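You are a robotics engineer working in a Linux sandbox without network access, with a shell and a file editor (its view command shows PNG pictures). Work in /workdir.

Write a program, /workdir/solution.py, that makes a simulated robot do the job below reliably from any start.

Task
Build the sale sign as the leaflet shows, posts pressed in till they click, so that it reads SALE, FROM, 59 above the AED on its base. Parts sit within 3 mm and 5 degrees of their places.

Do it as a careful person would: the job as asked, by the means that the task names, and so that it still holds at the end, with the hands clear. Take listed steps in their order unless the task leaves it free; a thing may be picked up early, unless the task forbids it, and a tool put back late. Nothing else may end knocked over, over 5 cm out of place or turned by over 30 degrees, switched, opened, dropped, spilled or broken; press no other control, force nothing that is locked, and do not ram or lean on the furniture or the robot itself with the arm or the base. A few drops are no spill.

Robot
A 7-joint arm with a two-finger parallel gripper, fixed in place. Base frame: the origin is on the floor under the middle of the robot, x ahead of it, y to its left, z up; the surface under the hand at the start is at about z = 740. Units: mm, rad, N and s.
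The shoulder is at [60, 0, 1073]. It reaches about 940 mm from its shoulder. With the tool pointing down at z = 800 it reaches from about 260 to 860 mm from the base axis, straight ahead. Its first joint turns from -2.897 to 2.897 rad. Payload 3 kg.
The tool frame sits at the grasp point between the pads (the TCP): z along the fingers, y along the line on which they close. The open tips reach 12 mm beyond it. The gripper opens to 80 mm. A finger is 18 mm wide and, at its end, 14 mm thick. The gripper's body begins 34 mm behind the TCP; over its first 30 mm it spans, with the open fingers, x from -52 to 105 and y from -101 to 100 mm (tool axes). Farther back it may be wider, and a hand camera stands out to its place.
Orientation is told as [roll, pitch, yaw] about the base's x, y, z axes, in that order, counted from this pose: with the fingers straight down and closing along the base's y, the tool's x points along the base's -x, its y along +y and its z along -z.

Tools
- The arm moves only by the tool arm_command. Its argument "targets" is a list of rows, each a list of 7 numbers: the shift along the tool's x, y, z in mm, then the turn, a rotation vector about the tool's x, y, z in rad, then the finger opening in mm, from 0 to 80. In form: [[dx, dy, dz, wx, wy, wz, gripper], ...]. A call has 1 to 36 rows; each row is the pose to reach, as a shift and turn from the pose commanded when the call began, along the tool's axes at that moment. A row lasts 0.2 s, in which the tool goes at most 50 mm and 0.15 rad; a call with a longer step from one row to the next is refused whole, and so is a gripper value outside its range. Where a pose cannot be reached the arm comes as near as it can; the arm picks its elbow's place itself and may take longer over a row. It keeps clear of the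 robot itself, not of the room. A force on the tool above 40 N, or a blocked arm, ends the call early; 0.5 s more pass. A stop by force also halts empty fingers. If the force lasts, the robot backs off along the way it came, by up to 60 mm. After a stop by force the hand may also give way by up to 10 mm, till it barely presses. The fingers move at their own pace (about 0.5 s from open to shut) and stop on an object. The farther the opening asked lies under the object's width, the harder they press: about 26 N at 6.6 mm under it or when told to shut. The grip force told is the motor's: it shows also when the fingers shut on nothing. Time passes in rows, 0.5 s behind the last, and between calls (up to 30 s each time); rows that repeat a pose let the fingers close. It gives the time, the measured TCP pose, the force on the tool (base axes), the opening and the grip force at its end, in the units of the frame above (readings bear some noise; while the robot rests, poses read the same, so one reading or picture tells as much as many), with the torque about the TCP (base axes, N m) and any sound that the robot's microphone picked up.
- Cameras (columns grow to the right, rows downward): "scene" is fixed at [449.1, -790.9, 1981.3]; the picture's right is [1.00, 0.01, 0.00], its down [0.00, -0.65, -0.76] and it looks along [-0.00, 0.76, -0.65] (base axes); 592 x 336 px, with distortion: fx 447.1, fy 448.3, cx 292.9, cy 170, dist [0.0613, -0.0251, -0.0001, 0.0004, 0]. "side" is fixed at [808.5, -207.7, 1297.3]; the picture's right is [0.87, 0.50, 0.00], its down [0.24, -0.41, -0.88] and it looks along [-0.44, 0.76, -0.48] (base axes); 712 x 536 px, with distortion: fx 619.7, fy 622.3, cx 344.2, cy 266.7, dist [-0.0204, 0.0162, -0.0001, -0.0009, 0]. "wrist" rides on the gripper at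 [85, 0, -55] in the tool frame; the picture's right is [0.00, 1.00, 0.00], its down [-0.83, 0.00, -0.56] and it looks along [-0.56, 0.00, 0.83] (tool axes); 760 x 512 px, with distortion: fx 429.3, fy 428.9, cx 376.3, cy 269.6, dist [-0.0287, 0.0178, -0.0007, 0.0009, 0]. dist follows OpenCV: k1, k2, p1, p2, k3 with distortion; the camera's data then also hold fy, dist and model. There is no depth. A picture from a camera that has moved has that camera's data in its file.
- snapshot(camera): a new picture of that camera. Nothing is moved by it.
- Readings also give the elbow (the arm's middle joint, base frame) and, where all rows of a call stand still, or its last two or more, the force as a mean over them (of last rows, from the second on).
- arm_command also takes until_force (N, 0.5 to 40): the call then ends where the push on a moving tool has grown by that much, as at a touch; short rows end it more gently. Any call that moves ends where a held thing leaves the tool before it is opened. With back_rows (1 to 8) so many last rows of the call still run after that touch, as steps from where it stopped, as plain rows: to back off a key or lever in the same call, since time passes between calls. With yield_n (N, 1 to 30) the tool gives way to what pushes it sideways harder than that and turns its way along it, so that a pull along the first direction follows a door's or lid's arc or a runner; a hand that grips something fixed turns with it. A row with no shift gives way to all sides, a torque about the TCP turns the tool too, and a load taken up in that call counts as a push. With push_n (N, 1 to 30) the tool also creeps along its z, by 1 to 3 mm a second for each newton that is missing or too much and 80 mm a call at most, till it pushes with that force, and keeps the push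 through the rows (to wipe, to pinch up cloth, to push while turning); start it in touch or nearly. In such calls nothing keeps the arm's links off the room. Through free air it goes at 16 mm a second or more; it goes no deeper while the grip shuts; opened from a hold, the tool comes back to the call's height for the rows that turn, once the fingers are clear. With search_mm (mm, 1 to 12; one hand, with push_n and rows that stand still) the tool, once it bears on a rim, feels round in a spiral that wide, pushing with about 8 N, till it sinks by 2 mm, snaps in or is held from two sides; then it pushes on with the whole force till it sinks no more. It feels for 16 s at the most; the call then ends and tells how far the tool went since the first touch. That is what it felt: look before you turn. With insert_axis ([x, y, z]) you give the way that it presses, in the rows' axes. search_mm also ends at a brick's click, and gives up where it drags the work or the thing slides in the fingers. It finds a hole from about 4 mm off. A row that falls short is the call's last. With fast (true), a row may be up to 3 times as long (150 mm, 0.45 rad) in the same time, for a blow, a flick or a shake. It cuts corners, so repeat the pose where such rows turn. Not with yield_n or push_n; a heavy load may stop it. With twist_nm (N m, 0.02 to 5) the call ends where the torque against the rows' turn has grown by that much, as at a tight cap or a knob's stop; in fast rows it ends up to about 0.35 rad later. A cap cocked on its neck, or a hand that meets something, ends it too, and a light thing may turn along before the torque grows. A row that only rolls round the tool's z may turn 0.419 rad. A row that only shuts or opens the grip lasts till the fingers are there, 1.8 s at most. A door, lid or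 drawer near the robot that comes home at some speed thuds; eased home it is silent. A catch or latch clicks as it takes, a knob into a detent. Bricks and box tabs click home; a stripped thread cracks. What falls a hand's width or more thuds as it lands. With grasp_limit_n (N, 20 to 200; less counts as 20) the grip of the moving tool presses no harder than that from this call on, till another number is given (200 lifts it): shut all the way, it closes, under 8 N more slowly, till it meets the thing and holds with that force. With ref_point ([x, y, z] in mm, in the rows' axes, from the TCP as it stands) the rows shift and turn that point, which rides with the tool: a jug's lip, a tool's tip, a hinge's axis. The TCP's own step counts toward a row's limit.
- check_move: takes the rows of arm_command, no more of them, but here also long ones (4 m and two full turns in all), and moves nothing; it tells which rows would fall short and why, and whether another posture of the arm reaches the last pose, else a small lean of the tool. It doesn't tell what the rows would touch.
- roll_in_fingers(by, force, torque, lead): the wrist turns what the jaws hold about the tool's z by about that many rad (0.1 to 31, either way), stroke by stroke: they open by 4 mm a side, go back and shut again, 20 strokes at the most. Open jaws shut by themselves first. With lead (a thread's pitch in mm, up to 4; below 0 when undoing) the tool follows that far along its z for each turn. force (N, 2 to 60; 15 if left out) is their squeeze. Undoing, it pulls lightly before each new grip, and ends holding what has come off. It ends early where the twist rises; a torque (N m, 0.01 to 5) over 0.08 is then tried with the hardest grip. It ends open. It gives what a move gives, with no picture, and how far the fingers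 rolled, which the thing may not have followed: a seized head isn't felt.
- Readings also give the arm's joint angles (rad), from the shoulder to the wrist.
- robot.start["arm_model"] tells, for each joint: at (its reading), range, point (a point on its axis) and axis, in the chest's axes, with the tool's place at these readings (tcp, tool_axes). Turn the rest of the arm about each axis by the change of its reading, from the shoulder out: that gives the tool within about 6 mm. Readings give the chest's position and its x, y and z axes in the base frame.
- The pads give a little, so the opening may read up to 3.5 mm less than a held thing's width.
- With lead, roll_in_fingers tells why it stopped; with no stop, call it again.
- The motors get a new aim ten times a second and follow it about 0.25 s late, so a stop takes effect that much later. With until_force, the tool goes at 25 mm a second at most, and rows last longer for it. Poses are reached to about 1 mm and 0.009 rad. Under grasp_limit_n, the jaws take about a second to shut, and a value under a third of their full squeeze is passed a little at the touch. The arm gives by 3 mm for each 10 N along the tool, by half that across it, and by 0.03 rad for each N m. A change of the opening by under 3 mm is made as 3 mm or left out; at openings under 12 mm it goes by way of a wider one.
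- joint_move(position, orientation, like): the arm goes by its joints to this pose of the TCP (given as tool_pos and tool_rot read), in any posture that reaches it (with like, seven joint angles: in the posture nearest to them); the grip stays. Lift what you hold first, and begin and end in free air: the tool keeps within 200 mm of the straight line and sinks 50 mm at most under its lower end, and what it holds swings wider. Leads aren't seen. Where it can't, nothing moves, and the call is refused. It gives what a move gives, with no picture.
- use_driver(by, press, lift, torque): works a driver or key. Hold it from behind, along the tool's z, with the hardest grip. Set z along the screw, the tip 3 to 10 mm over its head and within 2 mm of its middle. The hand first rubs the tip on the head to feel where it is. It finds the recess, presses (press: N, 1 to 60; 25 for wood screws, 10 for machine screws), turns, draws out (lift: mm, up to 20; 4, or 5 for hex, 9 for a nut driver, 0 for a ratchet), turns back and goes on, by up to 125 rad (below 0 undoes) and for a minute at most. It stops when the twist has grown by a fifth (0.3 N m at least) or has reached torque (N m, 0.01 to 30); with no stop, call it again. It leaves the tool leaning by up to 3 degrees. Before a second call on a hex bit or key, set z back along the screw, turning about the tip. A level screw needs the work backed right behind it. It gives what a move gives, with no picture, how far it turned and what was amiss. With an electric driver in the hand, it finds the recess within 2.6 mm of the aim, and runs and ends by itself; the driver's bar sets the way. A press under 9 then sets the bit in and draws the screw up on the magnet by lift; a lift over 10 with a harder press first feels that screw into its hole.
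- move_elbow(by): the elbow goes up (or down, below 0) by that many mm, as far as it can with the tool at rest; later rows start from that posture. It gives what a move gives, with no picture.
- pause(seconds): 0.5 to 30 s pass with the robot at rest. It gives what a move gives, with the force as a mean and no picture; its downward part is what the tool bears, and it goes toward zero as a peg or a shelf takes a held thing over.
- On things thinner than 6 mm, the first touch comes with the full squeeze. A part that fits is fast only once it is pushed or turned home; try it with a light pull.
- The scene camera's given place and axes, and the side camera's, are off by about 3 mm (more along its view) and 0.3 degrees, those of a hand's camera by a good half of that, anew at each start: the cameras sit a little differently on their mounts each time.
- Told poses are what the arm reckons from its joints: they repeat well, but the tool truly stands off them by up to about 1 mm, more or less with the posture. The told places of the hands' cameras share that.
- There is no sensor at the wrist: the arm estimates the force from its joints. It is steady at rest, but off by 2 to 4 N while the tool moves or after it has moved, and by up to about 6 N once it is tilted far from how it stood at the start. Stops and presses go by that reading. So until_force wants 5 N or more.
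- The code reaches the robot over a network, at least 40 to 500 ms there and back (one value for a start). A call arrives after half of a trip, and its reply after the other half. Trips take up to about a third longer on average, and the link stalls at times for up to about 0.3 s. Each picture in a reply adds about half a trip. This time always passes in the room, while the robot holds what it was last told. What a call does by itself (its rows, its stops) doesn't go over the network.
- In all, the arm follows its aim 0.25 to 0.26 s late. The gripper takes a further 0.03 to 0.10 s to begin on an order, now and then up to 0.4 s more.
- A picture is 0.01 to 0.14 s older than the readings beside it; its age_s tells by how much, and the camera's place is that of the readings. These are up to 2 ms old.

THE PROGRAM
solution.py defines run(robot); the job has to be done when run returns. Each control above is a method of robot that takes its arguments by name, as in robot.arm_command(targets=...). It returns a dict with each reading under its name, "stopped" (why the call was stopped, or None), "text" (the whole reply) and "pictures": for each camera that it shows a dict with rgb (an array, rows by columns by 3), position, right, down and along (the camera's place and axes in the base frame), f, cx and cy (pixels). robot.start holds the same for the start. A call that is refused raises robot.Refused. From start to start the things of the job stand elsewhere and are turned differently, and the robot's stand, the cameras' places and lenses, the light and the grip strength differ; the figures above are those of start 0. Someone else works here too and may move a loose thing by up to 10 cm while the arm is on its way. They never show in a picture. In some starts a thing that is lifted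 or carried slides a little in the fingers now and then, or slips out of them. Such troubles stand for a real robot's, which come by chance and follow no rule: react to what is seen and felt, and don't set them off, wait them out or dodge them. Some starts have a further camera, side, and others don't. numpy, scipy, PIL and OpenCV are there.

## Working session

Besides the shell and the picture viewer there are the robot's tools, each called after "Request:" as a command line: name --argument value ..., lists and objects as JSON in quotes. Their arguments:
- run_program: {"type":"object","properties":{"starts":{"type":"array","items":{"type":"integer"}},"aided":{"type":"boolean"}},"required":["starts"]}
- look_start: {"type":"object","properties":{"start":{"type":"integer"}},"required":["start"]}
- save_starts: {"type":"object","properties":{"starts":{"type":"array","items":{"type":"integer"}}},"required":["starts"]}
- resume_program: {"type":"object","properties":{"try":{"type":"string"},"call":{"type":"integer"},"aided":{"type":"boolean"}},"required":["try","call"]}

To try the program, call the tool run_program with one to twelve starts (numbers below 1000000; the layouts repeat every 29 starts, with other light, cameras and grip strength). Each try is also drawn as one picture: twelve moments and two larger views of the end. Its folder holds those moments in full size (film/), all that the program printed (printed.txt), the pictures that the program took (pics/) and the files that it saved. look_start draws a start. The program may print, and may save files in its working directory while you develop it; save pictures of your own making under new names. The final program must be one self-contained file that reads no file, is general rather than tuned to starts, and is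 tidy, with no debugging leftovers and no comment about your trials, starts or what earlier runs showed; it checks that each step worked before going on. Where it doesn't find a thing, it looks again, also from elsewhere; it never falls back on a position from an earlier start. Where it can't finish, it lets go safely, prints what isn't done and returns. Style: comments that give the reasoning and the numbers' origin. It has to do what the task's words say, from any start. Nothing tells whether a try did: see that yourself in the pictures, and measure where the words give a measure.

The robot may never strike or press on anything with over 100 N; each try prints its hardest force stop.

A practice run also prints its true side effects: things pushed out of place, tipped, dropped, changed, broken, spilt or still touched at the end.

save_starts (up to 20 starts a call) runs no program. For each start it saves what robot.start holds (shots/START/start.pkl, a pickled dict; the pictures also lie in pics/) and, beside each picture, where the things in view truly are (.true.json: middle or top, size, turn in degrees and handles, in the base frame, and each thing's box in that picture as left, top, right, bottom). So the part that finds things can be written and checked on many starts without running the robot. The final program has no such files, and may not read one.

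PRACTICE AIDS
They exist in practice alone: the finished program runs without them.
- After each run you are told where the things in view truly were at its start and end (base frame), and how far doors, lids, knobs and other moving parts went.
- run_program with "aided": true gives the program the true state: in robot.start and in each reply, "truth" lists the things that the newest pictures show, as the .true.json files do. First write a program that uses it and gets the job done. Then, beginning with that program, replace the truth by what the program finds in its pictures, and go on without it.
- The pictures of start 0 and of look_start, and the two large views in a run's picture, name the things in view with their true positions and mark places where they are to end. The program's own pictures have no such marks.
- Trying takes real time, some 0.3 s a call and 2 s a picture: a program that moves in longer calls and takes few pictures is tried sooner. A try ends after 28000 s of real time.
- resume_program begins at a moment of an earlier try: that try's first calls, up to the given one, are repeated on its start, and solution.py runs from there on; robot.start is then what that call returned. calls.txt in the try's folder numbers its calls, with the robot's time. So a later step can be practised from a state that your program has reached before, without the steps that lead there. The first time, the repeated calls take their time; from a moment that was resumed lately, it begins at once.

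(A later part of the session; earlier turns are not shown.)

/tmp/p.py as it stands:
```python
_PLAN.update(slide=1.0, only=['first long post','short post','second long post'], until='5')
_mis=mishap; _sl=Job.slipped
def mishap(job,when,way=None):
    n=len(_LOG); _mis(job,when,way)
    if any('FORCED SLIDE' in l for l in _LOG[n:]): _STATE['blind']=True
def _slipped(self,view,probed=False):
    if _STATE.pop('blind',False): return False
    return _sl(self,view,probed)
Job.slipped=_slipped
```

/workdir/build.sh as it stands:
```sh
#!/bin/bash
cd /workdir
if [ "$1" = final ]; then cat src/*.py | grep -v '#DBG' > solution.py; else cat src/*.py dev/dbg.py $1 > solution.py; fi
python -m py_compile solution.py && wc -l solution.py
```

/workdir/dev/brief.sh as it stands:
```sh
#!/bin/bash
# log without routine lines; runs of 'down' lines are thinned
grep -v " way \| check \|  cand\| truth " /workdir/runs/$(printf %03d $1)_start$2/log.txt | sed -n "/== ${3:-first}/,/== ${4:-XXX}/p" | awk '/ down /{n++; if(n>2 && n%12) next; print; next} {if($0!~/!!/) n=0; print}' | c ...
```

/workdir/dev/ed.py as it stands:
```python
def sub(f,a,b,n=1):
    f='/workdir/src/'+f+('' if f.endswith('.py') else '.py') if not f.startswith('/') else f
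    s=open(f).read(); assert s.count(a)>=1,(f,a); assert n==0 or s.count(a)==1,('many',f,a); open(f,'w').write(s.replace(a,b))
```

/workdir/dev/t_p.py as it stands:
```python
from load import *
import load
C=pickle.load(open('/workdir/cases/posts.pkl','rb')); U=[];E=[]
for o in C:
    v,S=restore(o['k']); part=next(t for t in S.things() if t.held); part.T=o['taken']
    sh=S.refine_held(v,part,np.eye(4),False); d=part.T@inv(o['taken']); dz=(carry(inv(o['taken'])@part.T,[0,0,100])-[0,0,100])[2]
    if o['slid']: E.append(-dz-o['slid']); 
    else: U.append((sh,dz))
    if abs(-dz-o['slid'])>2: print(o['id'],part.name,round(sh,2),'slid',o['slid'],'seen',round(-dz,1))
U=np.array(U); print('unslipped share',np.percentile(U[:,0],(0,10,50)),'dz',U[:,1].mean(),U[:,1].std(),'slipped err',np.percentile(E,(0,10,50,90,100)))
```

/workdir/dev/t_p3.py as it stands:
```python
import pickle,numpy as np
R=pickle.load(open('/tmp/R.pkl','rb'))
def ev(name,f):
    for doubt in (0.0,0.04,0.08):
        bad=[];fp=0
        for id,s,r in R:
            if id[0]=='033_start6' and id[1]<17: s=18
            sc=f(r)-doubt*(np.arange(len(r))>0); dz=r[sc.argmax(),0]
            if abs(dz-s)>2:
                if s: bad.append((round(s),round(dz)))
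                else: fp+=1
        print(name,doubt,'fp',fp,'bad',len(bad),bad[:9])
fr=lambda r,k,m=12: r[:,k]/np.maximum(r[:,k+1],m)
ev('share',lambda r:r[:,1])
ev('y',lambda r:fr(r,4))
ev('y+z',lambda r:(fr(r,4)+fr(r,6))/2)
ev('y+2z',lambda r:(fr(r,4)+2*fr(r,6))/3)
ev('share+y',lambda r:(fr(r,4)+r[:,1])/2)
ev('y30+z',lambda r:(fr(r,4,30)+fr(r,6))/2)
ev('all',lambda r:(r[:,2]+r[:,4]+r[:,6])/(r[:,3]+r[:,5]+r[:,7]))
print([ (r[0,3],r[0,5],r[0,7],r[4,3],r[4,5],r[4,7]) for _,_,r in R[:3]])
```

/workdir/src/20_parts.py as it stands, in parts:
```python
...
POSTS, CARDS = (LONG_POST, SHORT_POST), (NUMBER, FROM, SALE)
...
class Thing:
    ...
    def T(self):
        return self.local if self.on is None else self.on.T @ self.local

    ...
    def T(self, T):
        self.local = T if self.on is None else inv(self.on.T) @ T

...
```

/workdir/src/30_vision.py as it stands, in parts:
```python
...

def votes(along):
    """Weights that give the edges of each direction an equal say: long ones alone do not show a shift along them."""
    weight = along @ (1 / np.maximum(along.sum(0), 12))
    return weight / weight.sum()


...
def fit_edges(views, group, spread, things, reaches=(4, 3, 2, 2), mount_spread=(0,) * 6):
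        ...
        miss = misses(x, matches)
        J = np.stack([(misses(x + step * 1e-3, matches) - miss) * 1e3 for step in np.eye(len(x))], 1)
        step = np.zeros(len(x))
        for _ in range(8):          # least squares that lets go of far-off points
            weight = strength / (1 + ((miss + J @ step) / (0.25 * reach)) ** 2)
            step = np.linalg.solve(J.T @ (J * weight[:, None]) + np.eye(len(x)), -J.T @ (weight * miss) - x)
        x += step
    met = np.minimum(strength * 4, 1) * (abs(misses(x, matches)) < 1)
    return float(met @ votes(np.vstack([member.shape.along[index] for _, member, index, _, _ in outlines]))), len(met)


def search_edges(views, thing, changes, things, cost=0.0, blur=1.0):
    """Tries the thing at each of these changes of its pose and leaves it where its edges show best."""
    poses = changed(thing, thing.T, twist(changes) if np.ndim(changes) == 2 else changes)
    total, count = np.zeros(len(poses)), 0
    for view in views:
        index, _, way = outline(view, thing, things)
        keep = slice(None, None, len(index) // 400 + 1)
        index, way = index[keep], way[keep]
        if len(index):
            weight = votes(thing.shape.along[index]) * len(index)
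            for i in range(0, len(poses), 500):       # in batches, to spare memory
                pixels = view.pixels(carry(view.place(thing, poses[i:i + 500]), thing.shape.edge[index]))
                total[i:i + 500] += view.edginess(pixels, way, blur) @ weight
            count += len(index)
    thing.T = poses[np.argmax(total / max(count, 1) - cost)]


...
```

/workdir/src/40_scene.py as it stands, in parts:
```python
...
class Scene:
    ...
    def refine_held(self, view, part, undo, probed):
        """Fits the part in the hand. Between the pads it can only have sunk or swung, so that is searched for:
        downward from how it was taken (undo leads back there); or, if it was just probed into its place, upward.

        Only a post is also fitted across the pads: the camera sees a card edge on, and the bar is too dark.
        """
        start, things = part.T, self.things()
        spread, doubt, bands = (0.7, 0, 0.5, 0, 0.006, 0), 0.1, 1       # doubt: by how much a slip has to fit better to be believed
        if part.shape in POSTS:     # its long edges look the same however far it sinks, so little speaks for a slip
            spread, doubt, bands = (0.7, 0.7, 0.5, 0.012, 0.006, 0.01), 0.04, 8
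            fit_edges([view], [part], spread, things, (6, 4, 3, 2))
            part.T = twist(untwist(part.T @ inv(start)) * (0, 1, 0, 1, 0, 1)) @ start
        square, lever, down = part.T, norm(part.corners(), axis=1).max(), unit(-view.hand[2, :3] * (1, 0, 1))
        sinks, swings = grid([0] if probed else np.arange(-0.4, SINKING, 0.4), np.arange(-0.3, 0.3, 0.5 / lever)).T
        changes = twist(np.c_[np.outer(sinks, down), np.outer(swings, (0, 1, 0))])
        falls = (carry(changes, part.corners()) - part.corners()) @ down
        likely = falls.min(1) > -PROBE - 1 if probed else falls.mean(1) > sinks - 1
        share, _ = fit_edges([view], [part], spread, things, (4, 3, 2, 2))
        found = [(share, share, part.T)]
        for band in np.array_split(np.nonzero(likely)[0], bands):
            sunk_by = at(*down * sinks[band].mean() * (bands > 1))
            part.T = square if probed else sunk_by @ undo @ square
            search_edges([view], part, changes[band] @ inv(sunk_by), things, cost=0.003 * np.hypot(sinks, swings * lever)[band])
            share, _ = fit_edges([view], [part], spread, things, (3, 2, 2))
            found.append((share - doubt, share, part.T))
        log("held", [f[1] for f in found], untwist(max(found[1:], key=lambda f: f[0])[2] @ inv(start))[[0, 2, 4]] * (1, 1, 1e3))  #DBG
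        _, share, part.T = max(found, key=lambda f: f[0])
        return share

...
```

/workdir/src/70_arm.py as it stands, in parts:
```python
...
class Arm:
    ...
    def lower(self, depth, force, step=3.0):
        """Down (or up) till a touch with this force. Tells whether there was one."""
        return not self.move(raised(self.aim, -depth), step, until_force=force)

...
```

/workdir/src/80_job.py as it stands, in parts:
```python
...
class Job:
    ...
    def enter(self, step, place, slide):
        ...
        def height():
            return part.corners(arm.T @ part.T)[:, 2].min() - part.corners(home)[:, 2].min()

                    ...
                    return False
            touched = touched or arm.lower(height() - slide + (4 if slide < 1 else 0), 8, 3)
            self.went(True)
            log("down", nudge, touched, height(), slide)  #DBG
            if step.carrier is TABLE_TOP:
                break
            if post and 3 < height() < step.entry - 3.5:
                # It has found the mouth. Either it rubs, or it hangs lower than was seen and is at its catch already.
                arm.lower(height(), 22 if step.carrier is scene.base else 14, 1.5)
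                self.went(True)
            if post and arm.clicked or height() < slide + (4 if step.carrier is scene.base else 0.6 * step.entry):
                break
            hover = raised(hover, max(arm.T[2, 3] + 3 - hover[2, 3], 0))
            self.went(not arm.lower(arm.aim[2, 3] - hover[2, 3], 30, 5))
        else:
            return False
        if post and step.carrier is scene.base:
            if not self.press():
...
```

```bash
cd /workdir/dev && python t_p3.py; cat ed.py; cat dbg.py | head -150
```

```text
share 0.0 fp 6 bad 8 [(8, 5), (8, 5), (18, 4), (18, 7), (19, 8), (18, 21), (18, 23), (14, 5)]
share 0.04 fp 0 bad 8 [(8, 5), (8, 5), (18, 4), (18, 7), (19, 8), (18, 21), (18, 23), (14, 5)]
share 0.08 fp 0 bad 9 [(8, 5), (8, 5), (18, 4), (18, 7), (9, 0), (19, 8), (18, 21), (18, 23), (14, 5)]
y 0.0 fp 1 bad 5 [(8, 0), (18, 8), (18, 21), (18, 23), (23, 11)]
y 0.04 fp 0 bad 5 [(8, 0), (18, 8), (18, 21), (18, 23), (23, 11)]
y 0.08 fp 0 bad 5 [(8, 0), (18, 8), (18, 21), (18, 23), (23, 11)]
y+z 0.0 fp 2 bad 3 [(8, 0), (18, 8), (18, 21)]
y+z 0.04 fp 0 bad 3 [(8, 0), (18, 8), (18, 21)]
y+z 0.08 fp 0 bad 4 [(8, 0), (18, 8), (8, -1), (18, 21)]
y+2z 0.0 fp 1 bad 2 [(8, 0), (18, 21)]
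y+2z 0.04 fp 0 bad 2 [(8, 0), (18, 21)]
y+2z 0.08 fp 0 bad 6 [(8, 0), (18, 0), (8, 0), (8, -1), (18, 21), (18, 0)]
share+y 0.0 fp 1 bad 4 [(18, 4), (18, 21), (18, 23), (23, 11)]
share+y 0.04 fp 0 bad 5 [(8, 0), (18, 4), (18, 21), (18, 23), (23, 11)]
share+y 0.08 fp 0 bad 5 [(8, 0), (18, 4), (18, 21), (18, 23), (23, 11)]
y30+z 0.0 fp 4 bad 3 [(8, 3), (18, 8), (18, 21)]
y30+z 0.04 fp 0 bad 3 [(8, 0), (18, 8), (18, 21)]
y30+z 0.08 fp 0 bad 4 [(8, 0), (18, 8), (8, -1), (18, 21)]
all 0.0 fp 1 bad 4 [(8, 0), (18, 4), (18, 21), (14, 5)]
all 0.04 fp 0 bad 19 [(10, 0), (20, 0), (20, 0), (7, 1), (8, 0), (8, 0), (18, 4), (18, 0), (8, 0)]
all 0.08 fp 0 bad 54 [(10, 1), (10, 0), (10, 0), (20, 0), (20, 0), (20, 0), (7, 1), (7, 1), (7, 1)]
[(np.float64(30.0), np.float64(42.0), np.float64(389.0), np.float64(26.0), np.float64(59.0), np.float64(399.0)), (np.float64(30.0), np.float64(42.0), np.float64(389.0), np.float64(28.0), np.float64(59.0), np.float64(400.0)), (np.float64(27.0), np.float64(38.0), np.float64(169.0), np.float64(26.0), np.float64(54.0), np.float64(202.0))]
def sub(f,a,b,n=1):
    f='/workdir/src/'+f+('' if f.endswith('.py') else '.py') if not f.startswith('/') else f
    s=open(f).read(); assert s.count(a)>=1,(f,a); assert n==0 or s.count(a)==1,('many',f,a); open(f,'w').write(s.replace(a,b))
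import pickle as _pk, time as _time
np.set_printoptions(precision=2, suppress=True, linewidth=200)
_LOG=[]; _KEPT=[]; _STATE={'t':0,'truth':None}
def _fmt(a):
    if isinstance(a,(float,np.floating)): return '%.2f'%a
    if isinstance(a,np.ndarray): return '['+' '.join('%.1f'%x if abs(x)>=10 else '%.2f'%x for x in a.ravel())+']'
    if isinstance(a,(list,tuple)): return '('+' '.join(_fmt(x) for x in a)+')'
    return str(a)
def log(*a): _LOG.append('%5.0f #%d '%(_STATE['t'],len(_KEPT)-1)+' '.join(_fmt(x) for x in a))
def odd(r):
    _STATE['t']=r['time_s']
    extra=[l for l in r['text'].split('\n') if l.split(':')[0] not in ('time_s','tool_pos','tool_rot','contact_force','torque','opening','finger_force','joint angles','elbow','chest position','chest axes','mean force','stops so far') and not l.startswith('joints allow') and 'changed by as much' not in l and l.strip()]
    if extra: log('  !!',extra)
    leg=_STATE.pop('leg',None)
    if leg and r['stopped']: log('  LEG',leg[0],leg[1],np.array(r['joint angles']))
def _picture(self):
    r=self.robot.snapshot(camera='wrist'); _STATE['truth']=r.get('truth'); return r['pictures']['wrist']
Arm.picture=_picture
def keep(job,view):
    p=dict(view.lens); p['rgb']=cv2.imencode('.png',p['rgb'])[1]
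    S=job.scene; every=[S.base,S.holder,S.rack,S.bar]+S.parts
    _KEPT.append(dict(pic=p,opening=view.opening,mount=view.mount,q=job.arm.q,T=job.arm.T,truth=_STATE['truth'],t=_STATE['t'],prints=[t.print for t in every] if any(t.lost for t in every) else None,room=S.room.local,flags=[(t.lost,t.read) for t in every],leaflet=S.leaflet and (S.leaflet.shape.boxes,S.leaflet.T),
        state=[(t.name,None if t.on is None else every.index(t.on),t.local,t.held) for t in every]))
def compare(job):
    T=_STATE['truth']
    if not T: return
    for t in (T if isinstance(T,list) else T['things']):
        for n,th in (('sign base',job.scene.base),('post holder',job.scene.holder),('card rack',job.scene.rack),('black top bar',job.scene.bar)):
            if t['name']==n and not th.held and th.local is not None: log('truth',n,th.T[:2,3]-t['centre'][:2],np.degrees(wrap(yaw_of(th.T)-np.radians(t['yaw']))))
def finish():
    import resource; log('rss',resource.getrusage(resource.RUSAGE_SELF).ru_maxrss//1000)
    open('log.txt','w').write('\n'.join(_LOG)+'\n'); _pk.dump(_KEPT,open('kept.pkl','wb'))
_NAMES={'first long post':'long post','second long post':'long post','short post':'short post','5':'five','9':'nine','FROM':'red word','SALE':'white word','top bar':'top bar'}
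def true_of(part):
    T=[t for t in (_STATE['truth'] or []) if _NAMES.get(part.name,'?') in t['name']]
    if part.local is not None: T=sorted(T,key=lambda t:norm(t['centre']-carry(part.T,part.shape.middle)))[:1]
    return [(np.array(t['centre']),t['tilt']) for t in T]
_PLAN={'drop':0.0,'slide':0.0,'only':None}; _HAD=set()
def mishap(job,when,way=None):
    part,arm=job.load,job.arm
    if part is None or (part.name,when) in _HAD: return
    _HAD.add((part.name,when))
    if _PLAN['only'] and part.name not in _PLAN['only']: return
    rng=np.random.default_rng(int(abs(job.scene.base.T[0,3])*1000)+len(_HAD))
    if when=='lift' and rng.random()<_PLAN['slide']:
        s=rng.uniform(5,14 if part.shape in CARDS else 11 if part.shape is BAR else 23); th=rng.normal()*0.02
        arm.jaws(arm.opening+5); arm.move(raised(arm.aim,s)@twist([0,0,0,0,th,0])); arm.jaws(0); log('FORCED SLIDE',s,th*1e3)
    if when=='carry' and rng.random()<_PLAN.get(part.name,_PLAN['drop']):
        f=rng.uniform(0.15,0.9); K=job.kinematics; q=way[0]+f*(way[1]-way[0]); T=K.forward(q)[0]; arm.jump(T,q)
        d=unit(K.forward(q+0.05*(way[1]-way[0]))[0][:3,3]-T[:3,3])*rng.uniform(3,12); d=inv(T)[:3,:3]@d
        rows=[[*(d*(i+1)).tolist(),0,0,0,0 if i<1 else arm.opening+8] for i in range(4)]
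        arm.aim=arm.aim@twist(rows[-1][:6]); arm.note(arm.robot.arm_command(targets=rows)); arm.grip=1.; arm.jaws(0); log('FORCED DROP',f,arm.T[:3,3]); job.went(True)
```

```bash
cd /workdir/dev && cat > e.py <<'EOF'
from ed import sub
sub('80_job',"""                arm.lower(height(), 22 if step.carrier is scene.base else 14, 1.5)
""","""                extra, force = (8, 22) if step.carrier is scene.base else (0, 14)     # the arm gives by 3 mm for each 10 N
                arm.lower(height() + extra, force, 1.5)
""")
sub('30_vision','''def votes(along):
    """Weights that give the edges of each direction an equal say: long ones alone do not show a shift along them."""
    weight = along @ (1 / np.maximum(along.sum(0), 12))
    return weight / weight.sum()
''','''def votes(thing, along):
    """Weights that give the edges of each direction an equal say: long ones alone do not show a shift along them."""
    say = np.ones(3)
    if thing.held and thing.shape in POSTS:     # its short edges that run along the pads are too like those of the fingers
        say = np.r_[1.01 - abs(thing.T[0, :2]), 2]
    weight = along @ (say / np.maximum(along.sum(0), 12))
    return weight / weight.sum()
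''')
sub('30_vision','votes(np.vstack(','votes(thing, np.vstack(')
sub('30_vision','votes(thing.shape.along[index])','votes(thing, thing.shape.along[index])')
EOF
cp -r ../src /tmp/src_before && python e.py && grep -n "votes(" ../src/*.py; cd .. && ./build.sh && cd dev && time python t_p.py
```

```text
../src/30_vision.py:172:def votes(thing, along):
../src/30_vision.py:227:    return float(met @ votes(thing, np.vstack([member.shape.along[index] for _, member, index, _, _ in outlines]))), len(met)
../src/30_vision.py:239:            weight = votes(thing, thing.shape.along[index]) * len(index)
../src/35_lost.py:92:    weight, scores = np.sqrt(votes(body.along)), []
../src/35_lost.py:139:    return met @ votes(part.shape.along[index]) * min(len(index) / len(part.shape.edge) / 0.4, 1)
2339 solution.py
('033_start6', 14) first long post 0.84 slid 6.66 seen 18.7
('033_start6', 15) first long post 0.81 slid 6.66 seen 18.6
('033_start6', 16) first long post 0.8 slid 6.66 seen 18.7
('034_start22', 14) first long post 0.76 slid 18.07 seen 20.5
('034_start22', 15) first long post 0.73 slid 18.07 seen 20.8
unslipped share [0.65 0.73 0.8 ] dz 0.15572583433266277 0.20659984118083252 slipped err [-0.9  -0.54 -0.08  1.21 12.01]
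real	1m20.059s
user	1m18.221s
sys	0m1.512s
```

```bash
cd /workdir && sed -n 75,188p src/35_lost.py; cat dev/t_f.py
```

```text
    level = unit(np.cross(UP + (0.01, 0, 0), way))
    frame = pose(line.mean(0), np.array([way, level, np.cross(way, level)]).T)
    for k in np.nonzero(shape.size > max(length - 12, 30))[0]:
        axes = np.roll(np.eye(3), -k, axis=0)
        half, spare = axes @ shape.size / 2, max(shape.size[k] - length, 0) / 2 + 3
        stick = half[1:].min() > 2         # a stick comes to rest on a face; a card may lean any way
        rolls = np.arange(0, 2 * np.pi, np.pi / 2 / (1 if stick else int(half[1:].max() / 2)))
        moves = frame @ twist(grid(np.arange(-spare, spare, 2.5), [0], [0], rolls, [0], [0]))
        for side in (1, -1) if stick else (1,):
            poses.append(moves @ at(0, half[1], side * half[2]) @ pose(axes=axes) @ at(*-shape.middle))
    poses = np.concatenate(poses or [np.zeros((0, 4, 4))])
    return poses[carry(poses, grid(*shape.hull[0].T))[..., 2].min(1) > TABLE - 6]


def rough_match(views, known, shape, poses):
    """How well the shape's main body shows at each pose, with no regard to what may stand before it."""
    body = Shape(shape.hull[:1], step=shape.size.max() / 10)
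    weight, scores = np.sqrt(votes(body.along)), []
    for view, mask in zip(views, known):
        T = inv(view.told @ view.mount) @ poses
        points = carry(T, body.edge)
        pixels = view.pixels(points)
        way = unit(view.pixels(carry(T, body.edge + body.along)) - pixels)
        one, other = ((points * (carry(T, face) - T[:, None, :3, 3])).sum(-1) < 0 for face in body.faces)
        shown = view.edginess(pixels, way, 1.2) * (1 - SHARED * view.read(mask, pixels))
        scores.append((shown * (one | other)) @ weight / ((one | other) @ weight + 1e-9))
    return np.sort(scores, axis=0)[-3:].mean(0)


def half_turns(shape):
    """The four poses that leave the shape's main body where it is."""
    turns = twist(np.c_[np.zeros((4, 3)), np.pi * np.eye(4)[:, 1:]])
    return at(*shape.middle) @ turns @ at(*-shape.middle)


def hone(views, part, things):
    """From a rough pose to a close one: across as a whole, then each end by itself, then lengthwise."""
    shape = part.shape
    k = shape.size.argmax()
    axes, half = np.roll(np.eye(3), -k, axis=0), shape.size[k] / 2
    middle = at(*shape.middle) @ inv(pose(axes=axes))      # a frame with its x along the part
    for reach, blur in ((14, 1.2), (5, 0.8)):
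        steps = np.linspace(-reach, reach, 21)
        swings = grid([0], [0], [0], [0], steps / half / 2, steps / half / 2)
        for changes, end in ((grid([0], steps, steps, [0], [0], [0]), 0), (swings, half), (swings, -half),
                             (grid(np.arange(-2 * reach, 2 * reach + 0.1, 0.5), [0], [0], [0], [0], [0]), 0)):
            pivot = middle @ at(end)
            search_edges(views, part, pivot @ twist(changes) @ inv(pivot), things, blur=blur)
    turn = np.roll((0.02 if shape.size.min() > 4 else 0.05, 0.02, 0.02), k)
    fit_edges(views, [part], (2, 2, 2, *turn), things, (3, 2, 2))


def sunk(poses, shape, things):
    """How deep the shape would be in other things, at each pose."""
    return -distance(carry(np.array(poses), shape.skin[::len(shape.skin) // 100 + 1]), things + [TABLE_TOP], 30, exact=True).min(1)


def borne_out(view, known, part, things):
    """The share of the part's edges that the view shows where they should be."""
    index, pixels, way = outline(view, part, things)
    if not len(index):
        return 0.0
    found, normal, weight = nearest_edges(view, pixels, way, 2)
    met = np.minimum(weight * 4, 1) * (abs(((found - pixels) * normal).sum(1)) < 1) * (1 - SHARED * view.read(known, pixels[None])[0])
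    return met @ votes(part.shape.along[index]) * min(len(index) / len(part.shape.edge) / 0.4, 1)


def print_matches(views, card, things, known=None):
    """The print_match at each of the card's half turns."""
    start, matches = card.T, []
    for card.T in start @ half_turns(card.shape):
        matches.append(print_match(views, card, things, known))
    card.T = start
    return matches


def find_fallen(views, part, others, guesses=()):
    """Sets the part to the pose that the views bear out best, and gives the share of its edges met there."""
    shape, rough, starts = part.shape, [], []
    rim = Thing("rim", RIM, next(t.T for t in others if t.shape is ROOM))
    known = [known_edges(view, others + [rim]) for view in views]
    choices = [poses_along(line, shape) for line in strange_lines(views, known, others)[:36]]
    if shape in CARDS:      # it may stand in any slot of the rack, upright or on end
        rack = next(t.T for t in others if t.shape is RACK)
        choices += [rack @ [in_slot(shape, x, y, 0, turn) for x in range(-120, 121, 2)] for y in SLOTS for turn in (0, np.pi / 2)]
    for poses in choices:
        if len(poses):
            score = rough_match(views, known, shape, poses)
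            best = np.argsort(-score)[:150]
            score = score[best] - 0.03 * np.maximum(sunk(poses[best], shape, others) - 3, 0)
            rough.append((score.max(), poses[best[score.argmax()]]))
    for T in [*guesses, *(T for _, T in sorted(rough, key=lambda r: -r[0]))]:
        if sunk([T], shape, others)[0] > -20 and all(norm(carry(T, shape.middle) - carry(S, shape.middle)) > 8 for S in starts):
            starts.append(T)
    # A rough match does not tell a post's ends apart, nor the sides of a post or of the bar.
    turns, found = [np.eye(4)], [(0.0, None)]
    if shape in POSTS:
        turns = [at(yaw=yaw) @ turn for yaw in (0, np.pi / 2) for turn in half_turns(shape)[:2]]
    elif shape is BAR:
        turns.append(at(*shape.middle) @ twist([0, 0, 0, np.pi / 2, 0, 0]) @ at(*-shape.middle))
    for T, turn in itertools.product(starts[:7], turns):
        part.local = T @ turn
        hone(views, part, others + [part])
        share = np.mean(sorted(borne_out(view, mask, part, others + [part]) for view, mask in zip(views, known))[-2:])
        printed = max(print_matches(views, part, others)) if shape in CARDS else 0
        if any(max(print_matches(views, part, others, t.print)) > max(printed, 0.5) for t in others if t.shape is shape is NUMBER):
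            continue        # that is one of the other numbers
        depth = sunk([part.T], shape, others)[0]        # it has to rest on something, neither in it nor above it
        found.append((share + max(printed - 0.4, 0) - 0.05 * max(depth - 2, -8 - depth, 0), part.T))
        log("  cand", share, printed, depth, found[-1][0], carry(part.T, shape.middle), part.T[2, :3])  #DBG
    share, part.local = max(found, key=lambda f: f[0])
    return share


import os; os.environ['OMP_NUM_THREADS']=os.environ['OPENBLAS_NUM_THREADS']='1'
import load
from load import *
import multiprocessing as mp
cv2.setNumThreads(1)
def get(n):
    c,K=pickle.load(open(f'/workdir/cases/{n:03d}.pkl','rb')); views=[restore(k)[0] for k in K]; S=restore(K[-1])[1]
    part=next(p for p in S.parts+[S.bar] if p.name==c[3]); last=part.T
    part.on=None; part.local=None; part.held=False
    S.review(views,part); return c,views,S,part,last
def one(n):
    try: c,views,S,part,last=get(n)
    except Exception as e: return n,None
    t=time.time(); sh=find_fallen(views,part,S.things())
    e=np.nan if part.local is None else norm(carry(part.T,(part.shape.low+part.shape.high)/2)-c[5])
    return n,(c[:5],sh,e,time.time()-t,part.local)
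if __name__=='__main__':
    C=pickle.load(open('cases.pkl','rb')); sel=eval(sys.argv[2]) if len(sys.argv)>2 else [n for n,c in enumerate(C) if c[4]==1]
    with mp.Pool(2) as P: R=dict(P.map(one,sel,1))
    pickle.dump(R,open(f'/tmp/f_{sys.argv[1]}.pkl','wb'))
    R={n:r for n,r in R.items() if r}
    good=[n for n,r in R.items() if r[2]<6 and r[1]>=0.4]; weak=[n for n,r in R.items() if r[2]<6 and r[1]<0.4]; false=[n for n,r in R.items() if not r[2]<6 and r[1]>=0.4]; miss=[n for n,r in R.items() if not r[2]<6 and r[1]<0.4]
    print(len(R),'good',len(good),'weak',weak,'false',[(n,round(R[n][2])) for n in false],'miss',miss,'t',np.mean([r[3] for r in R.values()]))
```

```bash
cd /workdir/dev && cat > e.py <<'EOF'
from ed import sub
sub('30_vision','''def votes(thing, along):
    """Weights that give the edges of each direction an equal say: long ones alone do not show a shift along them."""
    say = np.ones(3)
    if thing.held and thing.shape in POSTS:     # its short edges that run along the pads are too like those of the fingers
        say = np.r_[1.01 - abs(thing.T[0, :2]), 2]
    weight = along @ (say / np.maximum(along.sum(0), 12))
''','''def votes(along, thing=None):
    """Weights that give the edges of each direction an equal say: long ones alone do not show a shift along them."""
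    say = np.ones(3)
    if thing and thing.held and thing.shape in POSTS:       # its short edges along the pads are too like those of the fingers
        say = np.r_[1.01 - abs(thing.T[0, :2]), 2]
    weight = along @ (say / np.maximum(along.sum(0), 12))
''')
sub('30_vision','votes(thing, np.vstack([member.shape.along[index] for _, member, index, _, _ in outlines]))','votes(np.vstack([member.shape.along[index] for _, member, index, _, _ in outlines]), thing)')
sub('30_vision','votes(thing, thing.shape.along[index])','votes(thing.shape.along[index], thing)')
sub('40_scene','''        spread, doubt, bands = (0.7, 0, 0.5, 0, 0.006, 0), 0.1, 1       # doubt: by how much a slip has to fit better to be believed
        if part.shape in POSTS:     # its long edges look the same however far it sinks, so little speaks for a slip
''','''        spread, doubt, bands = (0.7, 0, 0.5, 0, 0.006, 0), 0.1, 1       # doubt: by how much a slip has to fit better to be believed
        if part.shape in POSTS:
            # Its long edges look the same however far it sinks, so little speaks for a slip. Its top comes
            # into view as it sinks, so the depths are searched band by band, each with the edges that show there.
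''')
EOF
python e.py && cd .. && ./build.sh && cd dev && python - <<'EOF'
import pickle
C=pickle.load(open('cases.pkl','rb'))
print(len(C),[n for n,c in enumerate(C) if 'post' in c[3]])
EOF
ls /tmp/f_*.pkl; time python t_f.py post2 "[n for n,c in enumerate(C) if 'post' in c[3] and c[4]==1]"
```

```text
2341 solution.py
256 [6, 7, 12, 13, 16, 17, 18, 21, 22, 29, 30, 31, 32, 43, 44, 55, 64, 65, 66, 67, 68, 69, 70, 71, 72, 73, 74, 75, 76, 77, 102, 103, 104, 105, 246, 255]
/tmp/f_new.pkl
/tmp/f_old.pkl
20 good 20 weak [] false [] miss [] t 10.54733235836029
real	1m55.795s
user	3m43.739s
sys	0m0.251s
```

```bash
cd /workdir && ./build.sh /tmp/p.py && ls runs | tail -3
```

```text
2350 solution.py
034_start27
034_start3
034_start9
```

Request:
run_program --starts '[12,22,27,6]' --aided true

```text
start 12: the program ran to its end; ended at 169 s after 119 calls; force stops 0; side effects: none; picture: runs/035_start12/film.png
truly, at the start (base frame, mm): sign base middle [426.0, 486.0, 757.0], turned 26.0 degrees; number nine card middle [293.0, 792.0, 798.0], turned -63.0 degrees; number five card middle [370.0, 640.0, 798.0], turned -63.0 degrees; red word strip middle [224.0, 650.0, 768.0], turned -63.0 degrees; white word strip middle [278.0, 677.0, 773.0], turned -63.0 degrees; black top bar middle [571.0, 123.0, 748.0], turned -68.0 degrees; long post middle [624.0, 378.0, 862.0], turned -12.0 degrees; short post middle [565.0, 390.0, 809.0], turned -12.0 degrees; long post middle [683.0, 366.0, 862.0], turned -12.0 degrees
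truly, at the end (base frame, mm): sign base middle [426.0, 486.0, 757.0], turned 26.0 degrees; number nine card middle [293.0, 792.0, 798.0], turned -63.0 degrees; number five card middle [370.0, 640.0, 798.0], turned -63.0 degrees; red word strip middle [224.0, 650.0, 768.0], turned -63.0 degrees; white word strip middle [278.0, 677.0, 773.0], turned -63.0 degrees; black top bar middle [571.0, 123.0, 748.0], turned -68.0 degrees; long post middle [353.0, 450.0, 868.0], turned 27.0 degrees; short post middle [426.0, 486.0, 814.0], turned -154.0 degrees; long post middle [499.0, 522.0, 868.0], turned -154.0 degrees; sale sign leaflet middle [736.0, 572.0, 873.0], turned -50.0 degrees; post holder middle [624.0, 378.0, 754.0], turned -12.0 degrees; number three card middle [331.0, 716.0, 798.0], turned -63.0 degrees; card rack middle [275.0, 687.0, 751.0], turned -63.0 degrees
Trying again: the first long post has shifted in the fingers.
Trying again: the short post has shifted in the fingers.
Trying again: the second long post has shifted in the fingers.
Not in place: 5, 9, FROM, SALE, top bar.

start 22: the program ran to its end; ended at 216 s after 116 calls; force stops 0; side effects: none; picture: runs/035_start22/film.png
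truly, at the start (base frame, mm): sign base middle [482.0, 580.0, 757.0], turned -164.0 degrees; number nine card middle [59.0, 791.0, 798.0], turned -17.0 degrees; number five card middle [221.0, 740.0, 798.0], turned -17.0 degrees; red word strip middle [112.0, 643.0, 768.0], turned -17.0 degrees; white word strip middle [130.0, 701.0, 773.0], turned -17.0 degrees; black top bar middle [463.0, 212.0, 748.0], turned -87.0 degrees; long post middle [648.0, 420.0, 862.0], turned -58.0 degrees; short post middle [616.0, 471.0, 809.0], turned -58.0 degrees; long post middle [680.0, 369.0, 862.0], turned -58.0 degrees; card rack middle [121.0, 706.0, 751.0], turned -17.0 degrees; number three card middle [140.0, 766.0, 798.0], turned -17.0 degrees
truly, at the end (base frame, mm): sign base middle [482.0, 580.0, 757.0], turned -164.0 degrees; number nine card middle [59.0, 791.0, 798.0], turned -17.0 degrees; number five card middle [221.0, 740.0, 798.0], turned -17.0 degrees; red word strip middle [112.0, 643.0, 768.0], turned -17.0 degrees; white word strip middle [130.0, 701.0, 773.0], turned -17.0 degrees; black top bar middle [463.0, 212.0, 748.0], turned -87.0 degrees; long post middle [404.0, 558.0, 868.0], turned -164.0 degrees; short post middle [482.0, 580.0, 814.0], turned -164.0 degrees; long post middle [561.0, 603.0, 868.0], turned -164.0 degrees; sale sign leaflet middle [652.0, 762.0, 873.0], turned -42.0 degrees; post holder middle [648.0, 420.0, 754.0], turned -58.0 degrees
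Trying again: the first long post has shifted in the fingers.
Trying again: the short post has shifted in the fingers.
Not in place: 5, 9, FROM, SALE, top bar.

start 27: the program ran to its end; ended at 220 s after 124 calls; force stops 0; side effects: none; picture: runs/035_start27/film.png
truly, at the start (base frame, mm): sign base middle [360.0, 483.0, 757.0], turned -153.0 degrees; number nine card middle [223.0, 852.0, 798.0], turned -65.0 degrees; number five card middle [295.0, 699.0, 798.0], turned -65.0 degrees; red word strip middle [150.0, 713.0, 768.0], turned -65.0 degrees; white word strip middle [204.0, 739.0, 773.0], turned -65.0 degrees; black top bar middle [472.0, 340.0, 748.0], turned -146.0 degrees; long post middle [670.0, 416.0, 862.0], turned -55.0 degrees; short post middle [636.0, 466.0, 809.0], turned -55.0 degrees; long post middle [704.0, 367.0, 862.0], turned -55.0 degrees
truly, at the end (base frame, mm): sign base middle [360.0, 483.0, 757.0], turned -152.0 degrees; number nine card middle [223.0, 852.0, 798.0], turned -65.0 degrees; number five card middle [295.0, 699.0, 798.0], turned -65.0 degrees; red word strip middle [150.0, 713.0, 768.0], turned -65.0 degrees; white word strip middle [204.0, 739.0, 773.0], turned -65.0 degrees; black top bar middle [472.0, 340.0, 748.0], turned -146.0 degrees; long post middle [288.0, 446.0, 868.0], turned -152.0 degrees; short post middle [360.0, 483.0, 814.0], turned -153.0 degrees; long post middle [432.0, 521.0, 868.0], turned 27.0 degrees; sale sign leaflet middle [671.0, 666.0, 873.0], turned -43.0 degrees; post holder middle [670.0, 416.0, 754.0], turned -55.0 degrees; number three card middle [259.0, 775.0, 798.0], turned -65.0 degrees; card rack middle [202.0, 749.0, 751.0],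 turned -65.0 degrees
Trying again: the first long post has shifted in the fingers.
Trying again: the short post has shifted in the fingers.
Trying again: the second long post has shifted in the fingers.
Not in place: 5, 9, FROM, SALE, top bar.

start 6: the program ran to its end; ended at 286 s after 160 calls; force stops 0; side effects: none; picture: runs/035_start6/film.png
truly, at the start (base frame, mm): sign base middle [369.0, 413.0, 757.0], turned -108.0 degrees; number nine card middle [111.0, 781.0, 798.0], turned -16.0 degrees; number five card middle [274.0, 735.0, 798.0], turned -16.0 degrees; red word strip middle [168.0, 635.0, 768.0], turned -16.0 degrees; white word strip middle [185.0, 692.0, 773.0], turned -16.0 degrees; black top bar middle [523.0, 216.0, 748.0], turned 64.0 degrees; long post middle [641.0, 492.0, 862.0], turned -32.0 degrees; short post middle [590.0, 524.0, 809.0], turned -32.0 degrees; long post middle [691.0, 461.0, 862.0], turned -32.0 degrees
truly, at the end (base frame, mm): sign base middle [370.0, 413.0, 757.0], turned -108.0 degrees; number nine card middle [111.0, 781.0, 798.0], turned -16.0 degrees; number five card middle [274.0, 735.0, 798.0], turned -16.0 degrees; red word strip middle [168.0, 635.0, 768.0], turned -16.0 degrees; white word strip middle [185.0, 692.0, 773.0], turned -16.0 degrees; black top bar middle [523.0, 216.0, 748.0], turned 64.0 degrees; long post middle [345.0, 335.0, 868.0], turned 72.0 degrees; short post middle [370.0, 413.0, 814.0], turned -107.0 degrees; long post middle [394.0, 490.0, 868.0], turned 73.0 degrees; post holder middle [641.0, 492.0, 754.0], turned -32.0 degrees; number three card middle [193.0, 758.0, 798.0], turned -16.0 degrees; card rack middle [176.0, 697.0, 751.0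], turned -16.0 degrees; sale sign leaflet middle [760.0, 640.0, 873.0], turned -50.0 degrees
Trying again: the first long post slipped out of the fingers.
Trying again: the short post has shifted in the fingers.
Trying again: the second long post has shifted in the fingers.
Not in place: 5, 9, FROM, SALE, top bar.
```

```bash
cd /workdir && for s in 6 22; do echo "--- $s"; dev/brief.sh 35 $s first 5 130 | grep -v " off \| held " | head -60; done
```

```text
--- 6
   63 #10 == first long post
   63 #10 plan base 0.17 [0.00 0.00 179.0] [0.00 0.00 -1.00] [-82.0 0.00 34.0] [0.00 0.00 -1.00]
   81 #12 FORCED SLIDE 8.26 13.27
   87 #13   LEG [0.67 0.59 0.06 1.10 -0.02 1.46 1.27] [0.96 0.16 0.02 1.95 -0.00 1.02 -0.28] [0.79 0.40 0.06 1.49 -0.01 1.26 0.56]
   90 #13 TROUBLE the first long post slipped out of the fingers
   90 #13 search first long post [516.2 500.6 854.1]
  104 #16 found 3 0.72 [504.1 621.7 749.3] (([507.0 621.0 748.0] 90))
  130 #19 found 3 0.69 [504.3 621.5 747.9] (([507.0 621.0 748.0] 90))
  130 #19 lies None True [0.00 -1.00 0.00] [503.8 624.0 748.0]
  130 #19 plan base 0.51 [0.00 -7.00 96.0] [0.00 1.00 0.00] [82.0 0.00 34.0] [-0.95 0.31 0.00]
  160 #23 load 0.90 [0.00 0.02 -0.04 -0.01 -0.04 -0.86] 0.11
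  170 #24 load 0.98 [-0.00 -0.02 0.20 0.10 1.58 2.62] 0.45
  175 #25 load 0.97 [-0.00 -0.02 0.19 0.09 1.06 2.47] 0.39
  180 #26 down [0.00 0.00] True 6.20 0.00
  182 #26   !! (heard: snap)
  184 #26 press 20 True
  186 #26 == short post
  186 #26 plan base 1.45 [0.00 0.00 85.0] [0.00 0.00 -1.00] [0.00 0.00 34.0] [0.00 0.00 -1.00]
  213 #28 FORCED SLIDE 9.64 -11.08
  225 #30 load 0.82 [0.21 -0.04 11.1 -6.83 12.1 7.05] 11.35
  225 #30 TROUBLE the short post has shifted in the fingers
  227 #31 load 0.81 [0.03 -0.13 -0.01 -6.35 -0.24 10.3] 0.61
  230 #32 load 0.82 [0.12 -0.13 -0.08 -6.17 0.74 11.6] 0.66
  236 #33 down [0.00 0.00] True 2.09 0.00
  238 #33   !! (heard: snap)
  238 #33 press 20 True
  240 #33 == second long post
  240 #33 plan base 0.47 [0.00 0.00 179.0] [0.00 0.00 -1.00] [-82.0 0.00 34.0] [0.00 0.00 -1.00]
  261 #35 FORCED SLIDE 9.63 -14.48
  269 #37 load 0.82 [0.22 -0.03 9.22 -5.25 9.16 5.07] 9.59
  269 #37 TROUBLE the second long post has shifted in the fingers
  272 #38 load 0.81 [0.10 -0.05 -0.06 -4.88 -0.58 4.25] 0.92
  275 #39 load 0.82 [0.06 -0.03 -0.04 -4.68 -0.49 3.25] 0.89
  281 #40 down [0.00 0.00] True 1.73 0.00
  283 #40   !! (heard: snap)
  283 #40 press 20 True
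  286 #40 == 5
--- 22
   66 #10 == first long post
   66 #10 plan base 0.19 [0.00 0.00 179.0] [0.00 0.00 -1.00] [82.0 0.00 34.0] [0.00 0.00 -1.00]
   85 #12 FORCED SLIDE 9.86 1.60
   97 #14 load 0.76 [-0.28 0.21 10.3 -0.85 -9.90 -1.82] 10.61
   97 #14 TROUBLE the first long post has shifted in the fingers
  100 #15 load 0.74 [-0.07 0.19 0.05 -0.80 0.57 -1.28] 0.36
  104 #16 load 0.75 [0.02 0.20 -0.03 -0.72 -0.58 -1.47] 0.37
  109 #17 down [0.00 0.00] True 2.12 0.00
  112 #17   !! (heard: snap)
  112 #17 press 20 True
  114 #17 == short post
  114 #17 plan base 1.01 [0.00 0.00 85.0] [0.00 0.00 -1.00] [0.00 0.00 34.0] [0.00 0.00 -1.00]
  135 #19 FORCED SLIDE 8.21 -21.27
  146 #21 load 0.79 [0.64 0.23 7.85 -1.02 13.6 -7.14] 8.23
  146 #21 TROUBLE the short post has shifted in the fingers
  148 #22 load 0.79 [0.12 0.12 -0.07 -1.21 -0.34 2.37] 0.28
  152 #23 load 0.75 [0.17 0.06 -0.09 -0.67 0.46 8.34] 0.36
  158 #24 down [0.00 0.00] True 2.09 0.00
  160 #24   !! (heard: snap)
  160 #24 press 20 True
  162 #24 == second long post
  162 #24 plan base 0.62 [0.00 0.00 179.0] [0.00 0.00 -1.00] [-82.0 0.00 34.0] [0.00 0.00 -1.00]
  182 #26 FORCED SLIDE 7.42 12.02
  192 #28 load 0.79 [0.10 0.20 0.26 -0.91 5.21 -5.39] 1.20
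  196 #29 load 0.85 [0.50 0.18 8.25 -0.98 -7.08 -3.12] 8.37
  199 #30 load 0.85 [-0.01 0.19 -0.02 -0.71 -0.52 -4.16] 0.40
  203 #31 load 0.84 [0.03 0.15 -0.02 -1.09 1.02 -2.46] 0.45
  210 #33 down [0.00 0.00] True 2.53 0.00
  213 #33   !! (heard: snap)
  213 #33 press 20 True
  216 #33 == 5
```

```bash
cd /workdir && ./build.sh && rm -rf src_v36 && cp -r src src_v36 && df -h /workdir | tail -1
```

```text
2341 solution.py
/dev/vda        252G   15G   67G  18% /
```

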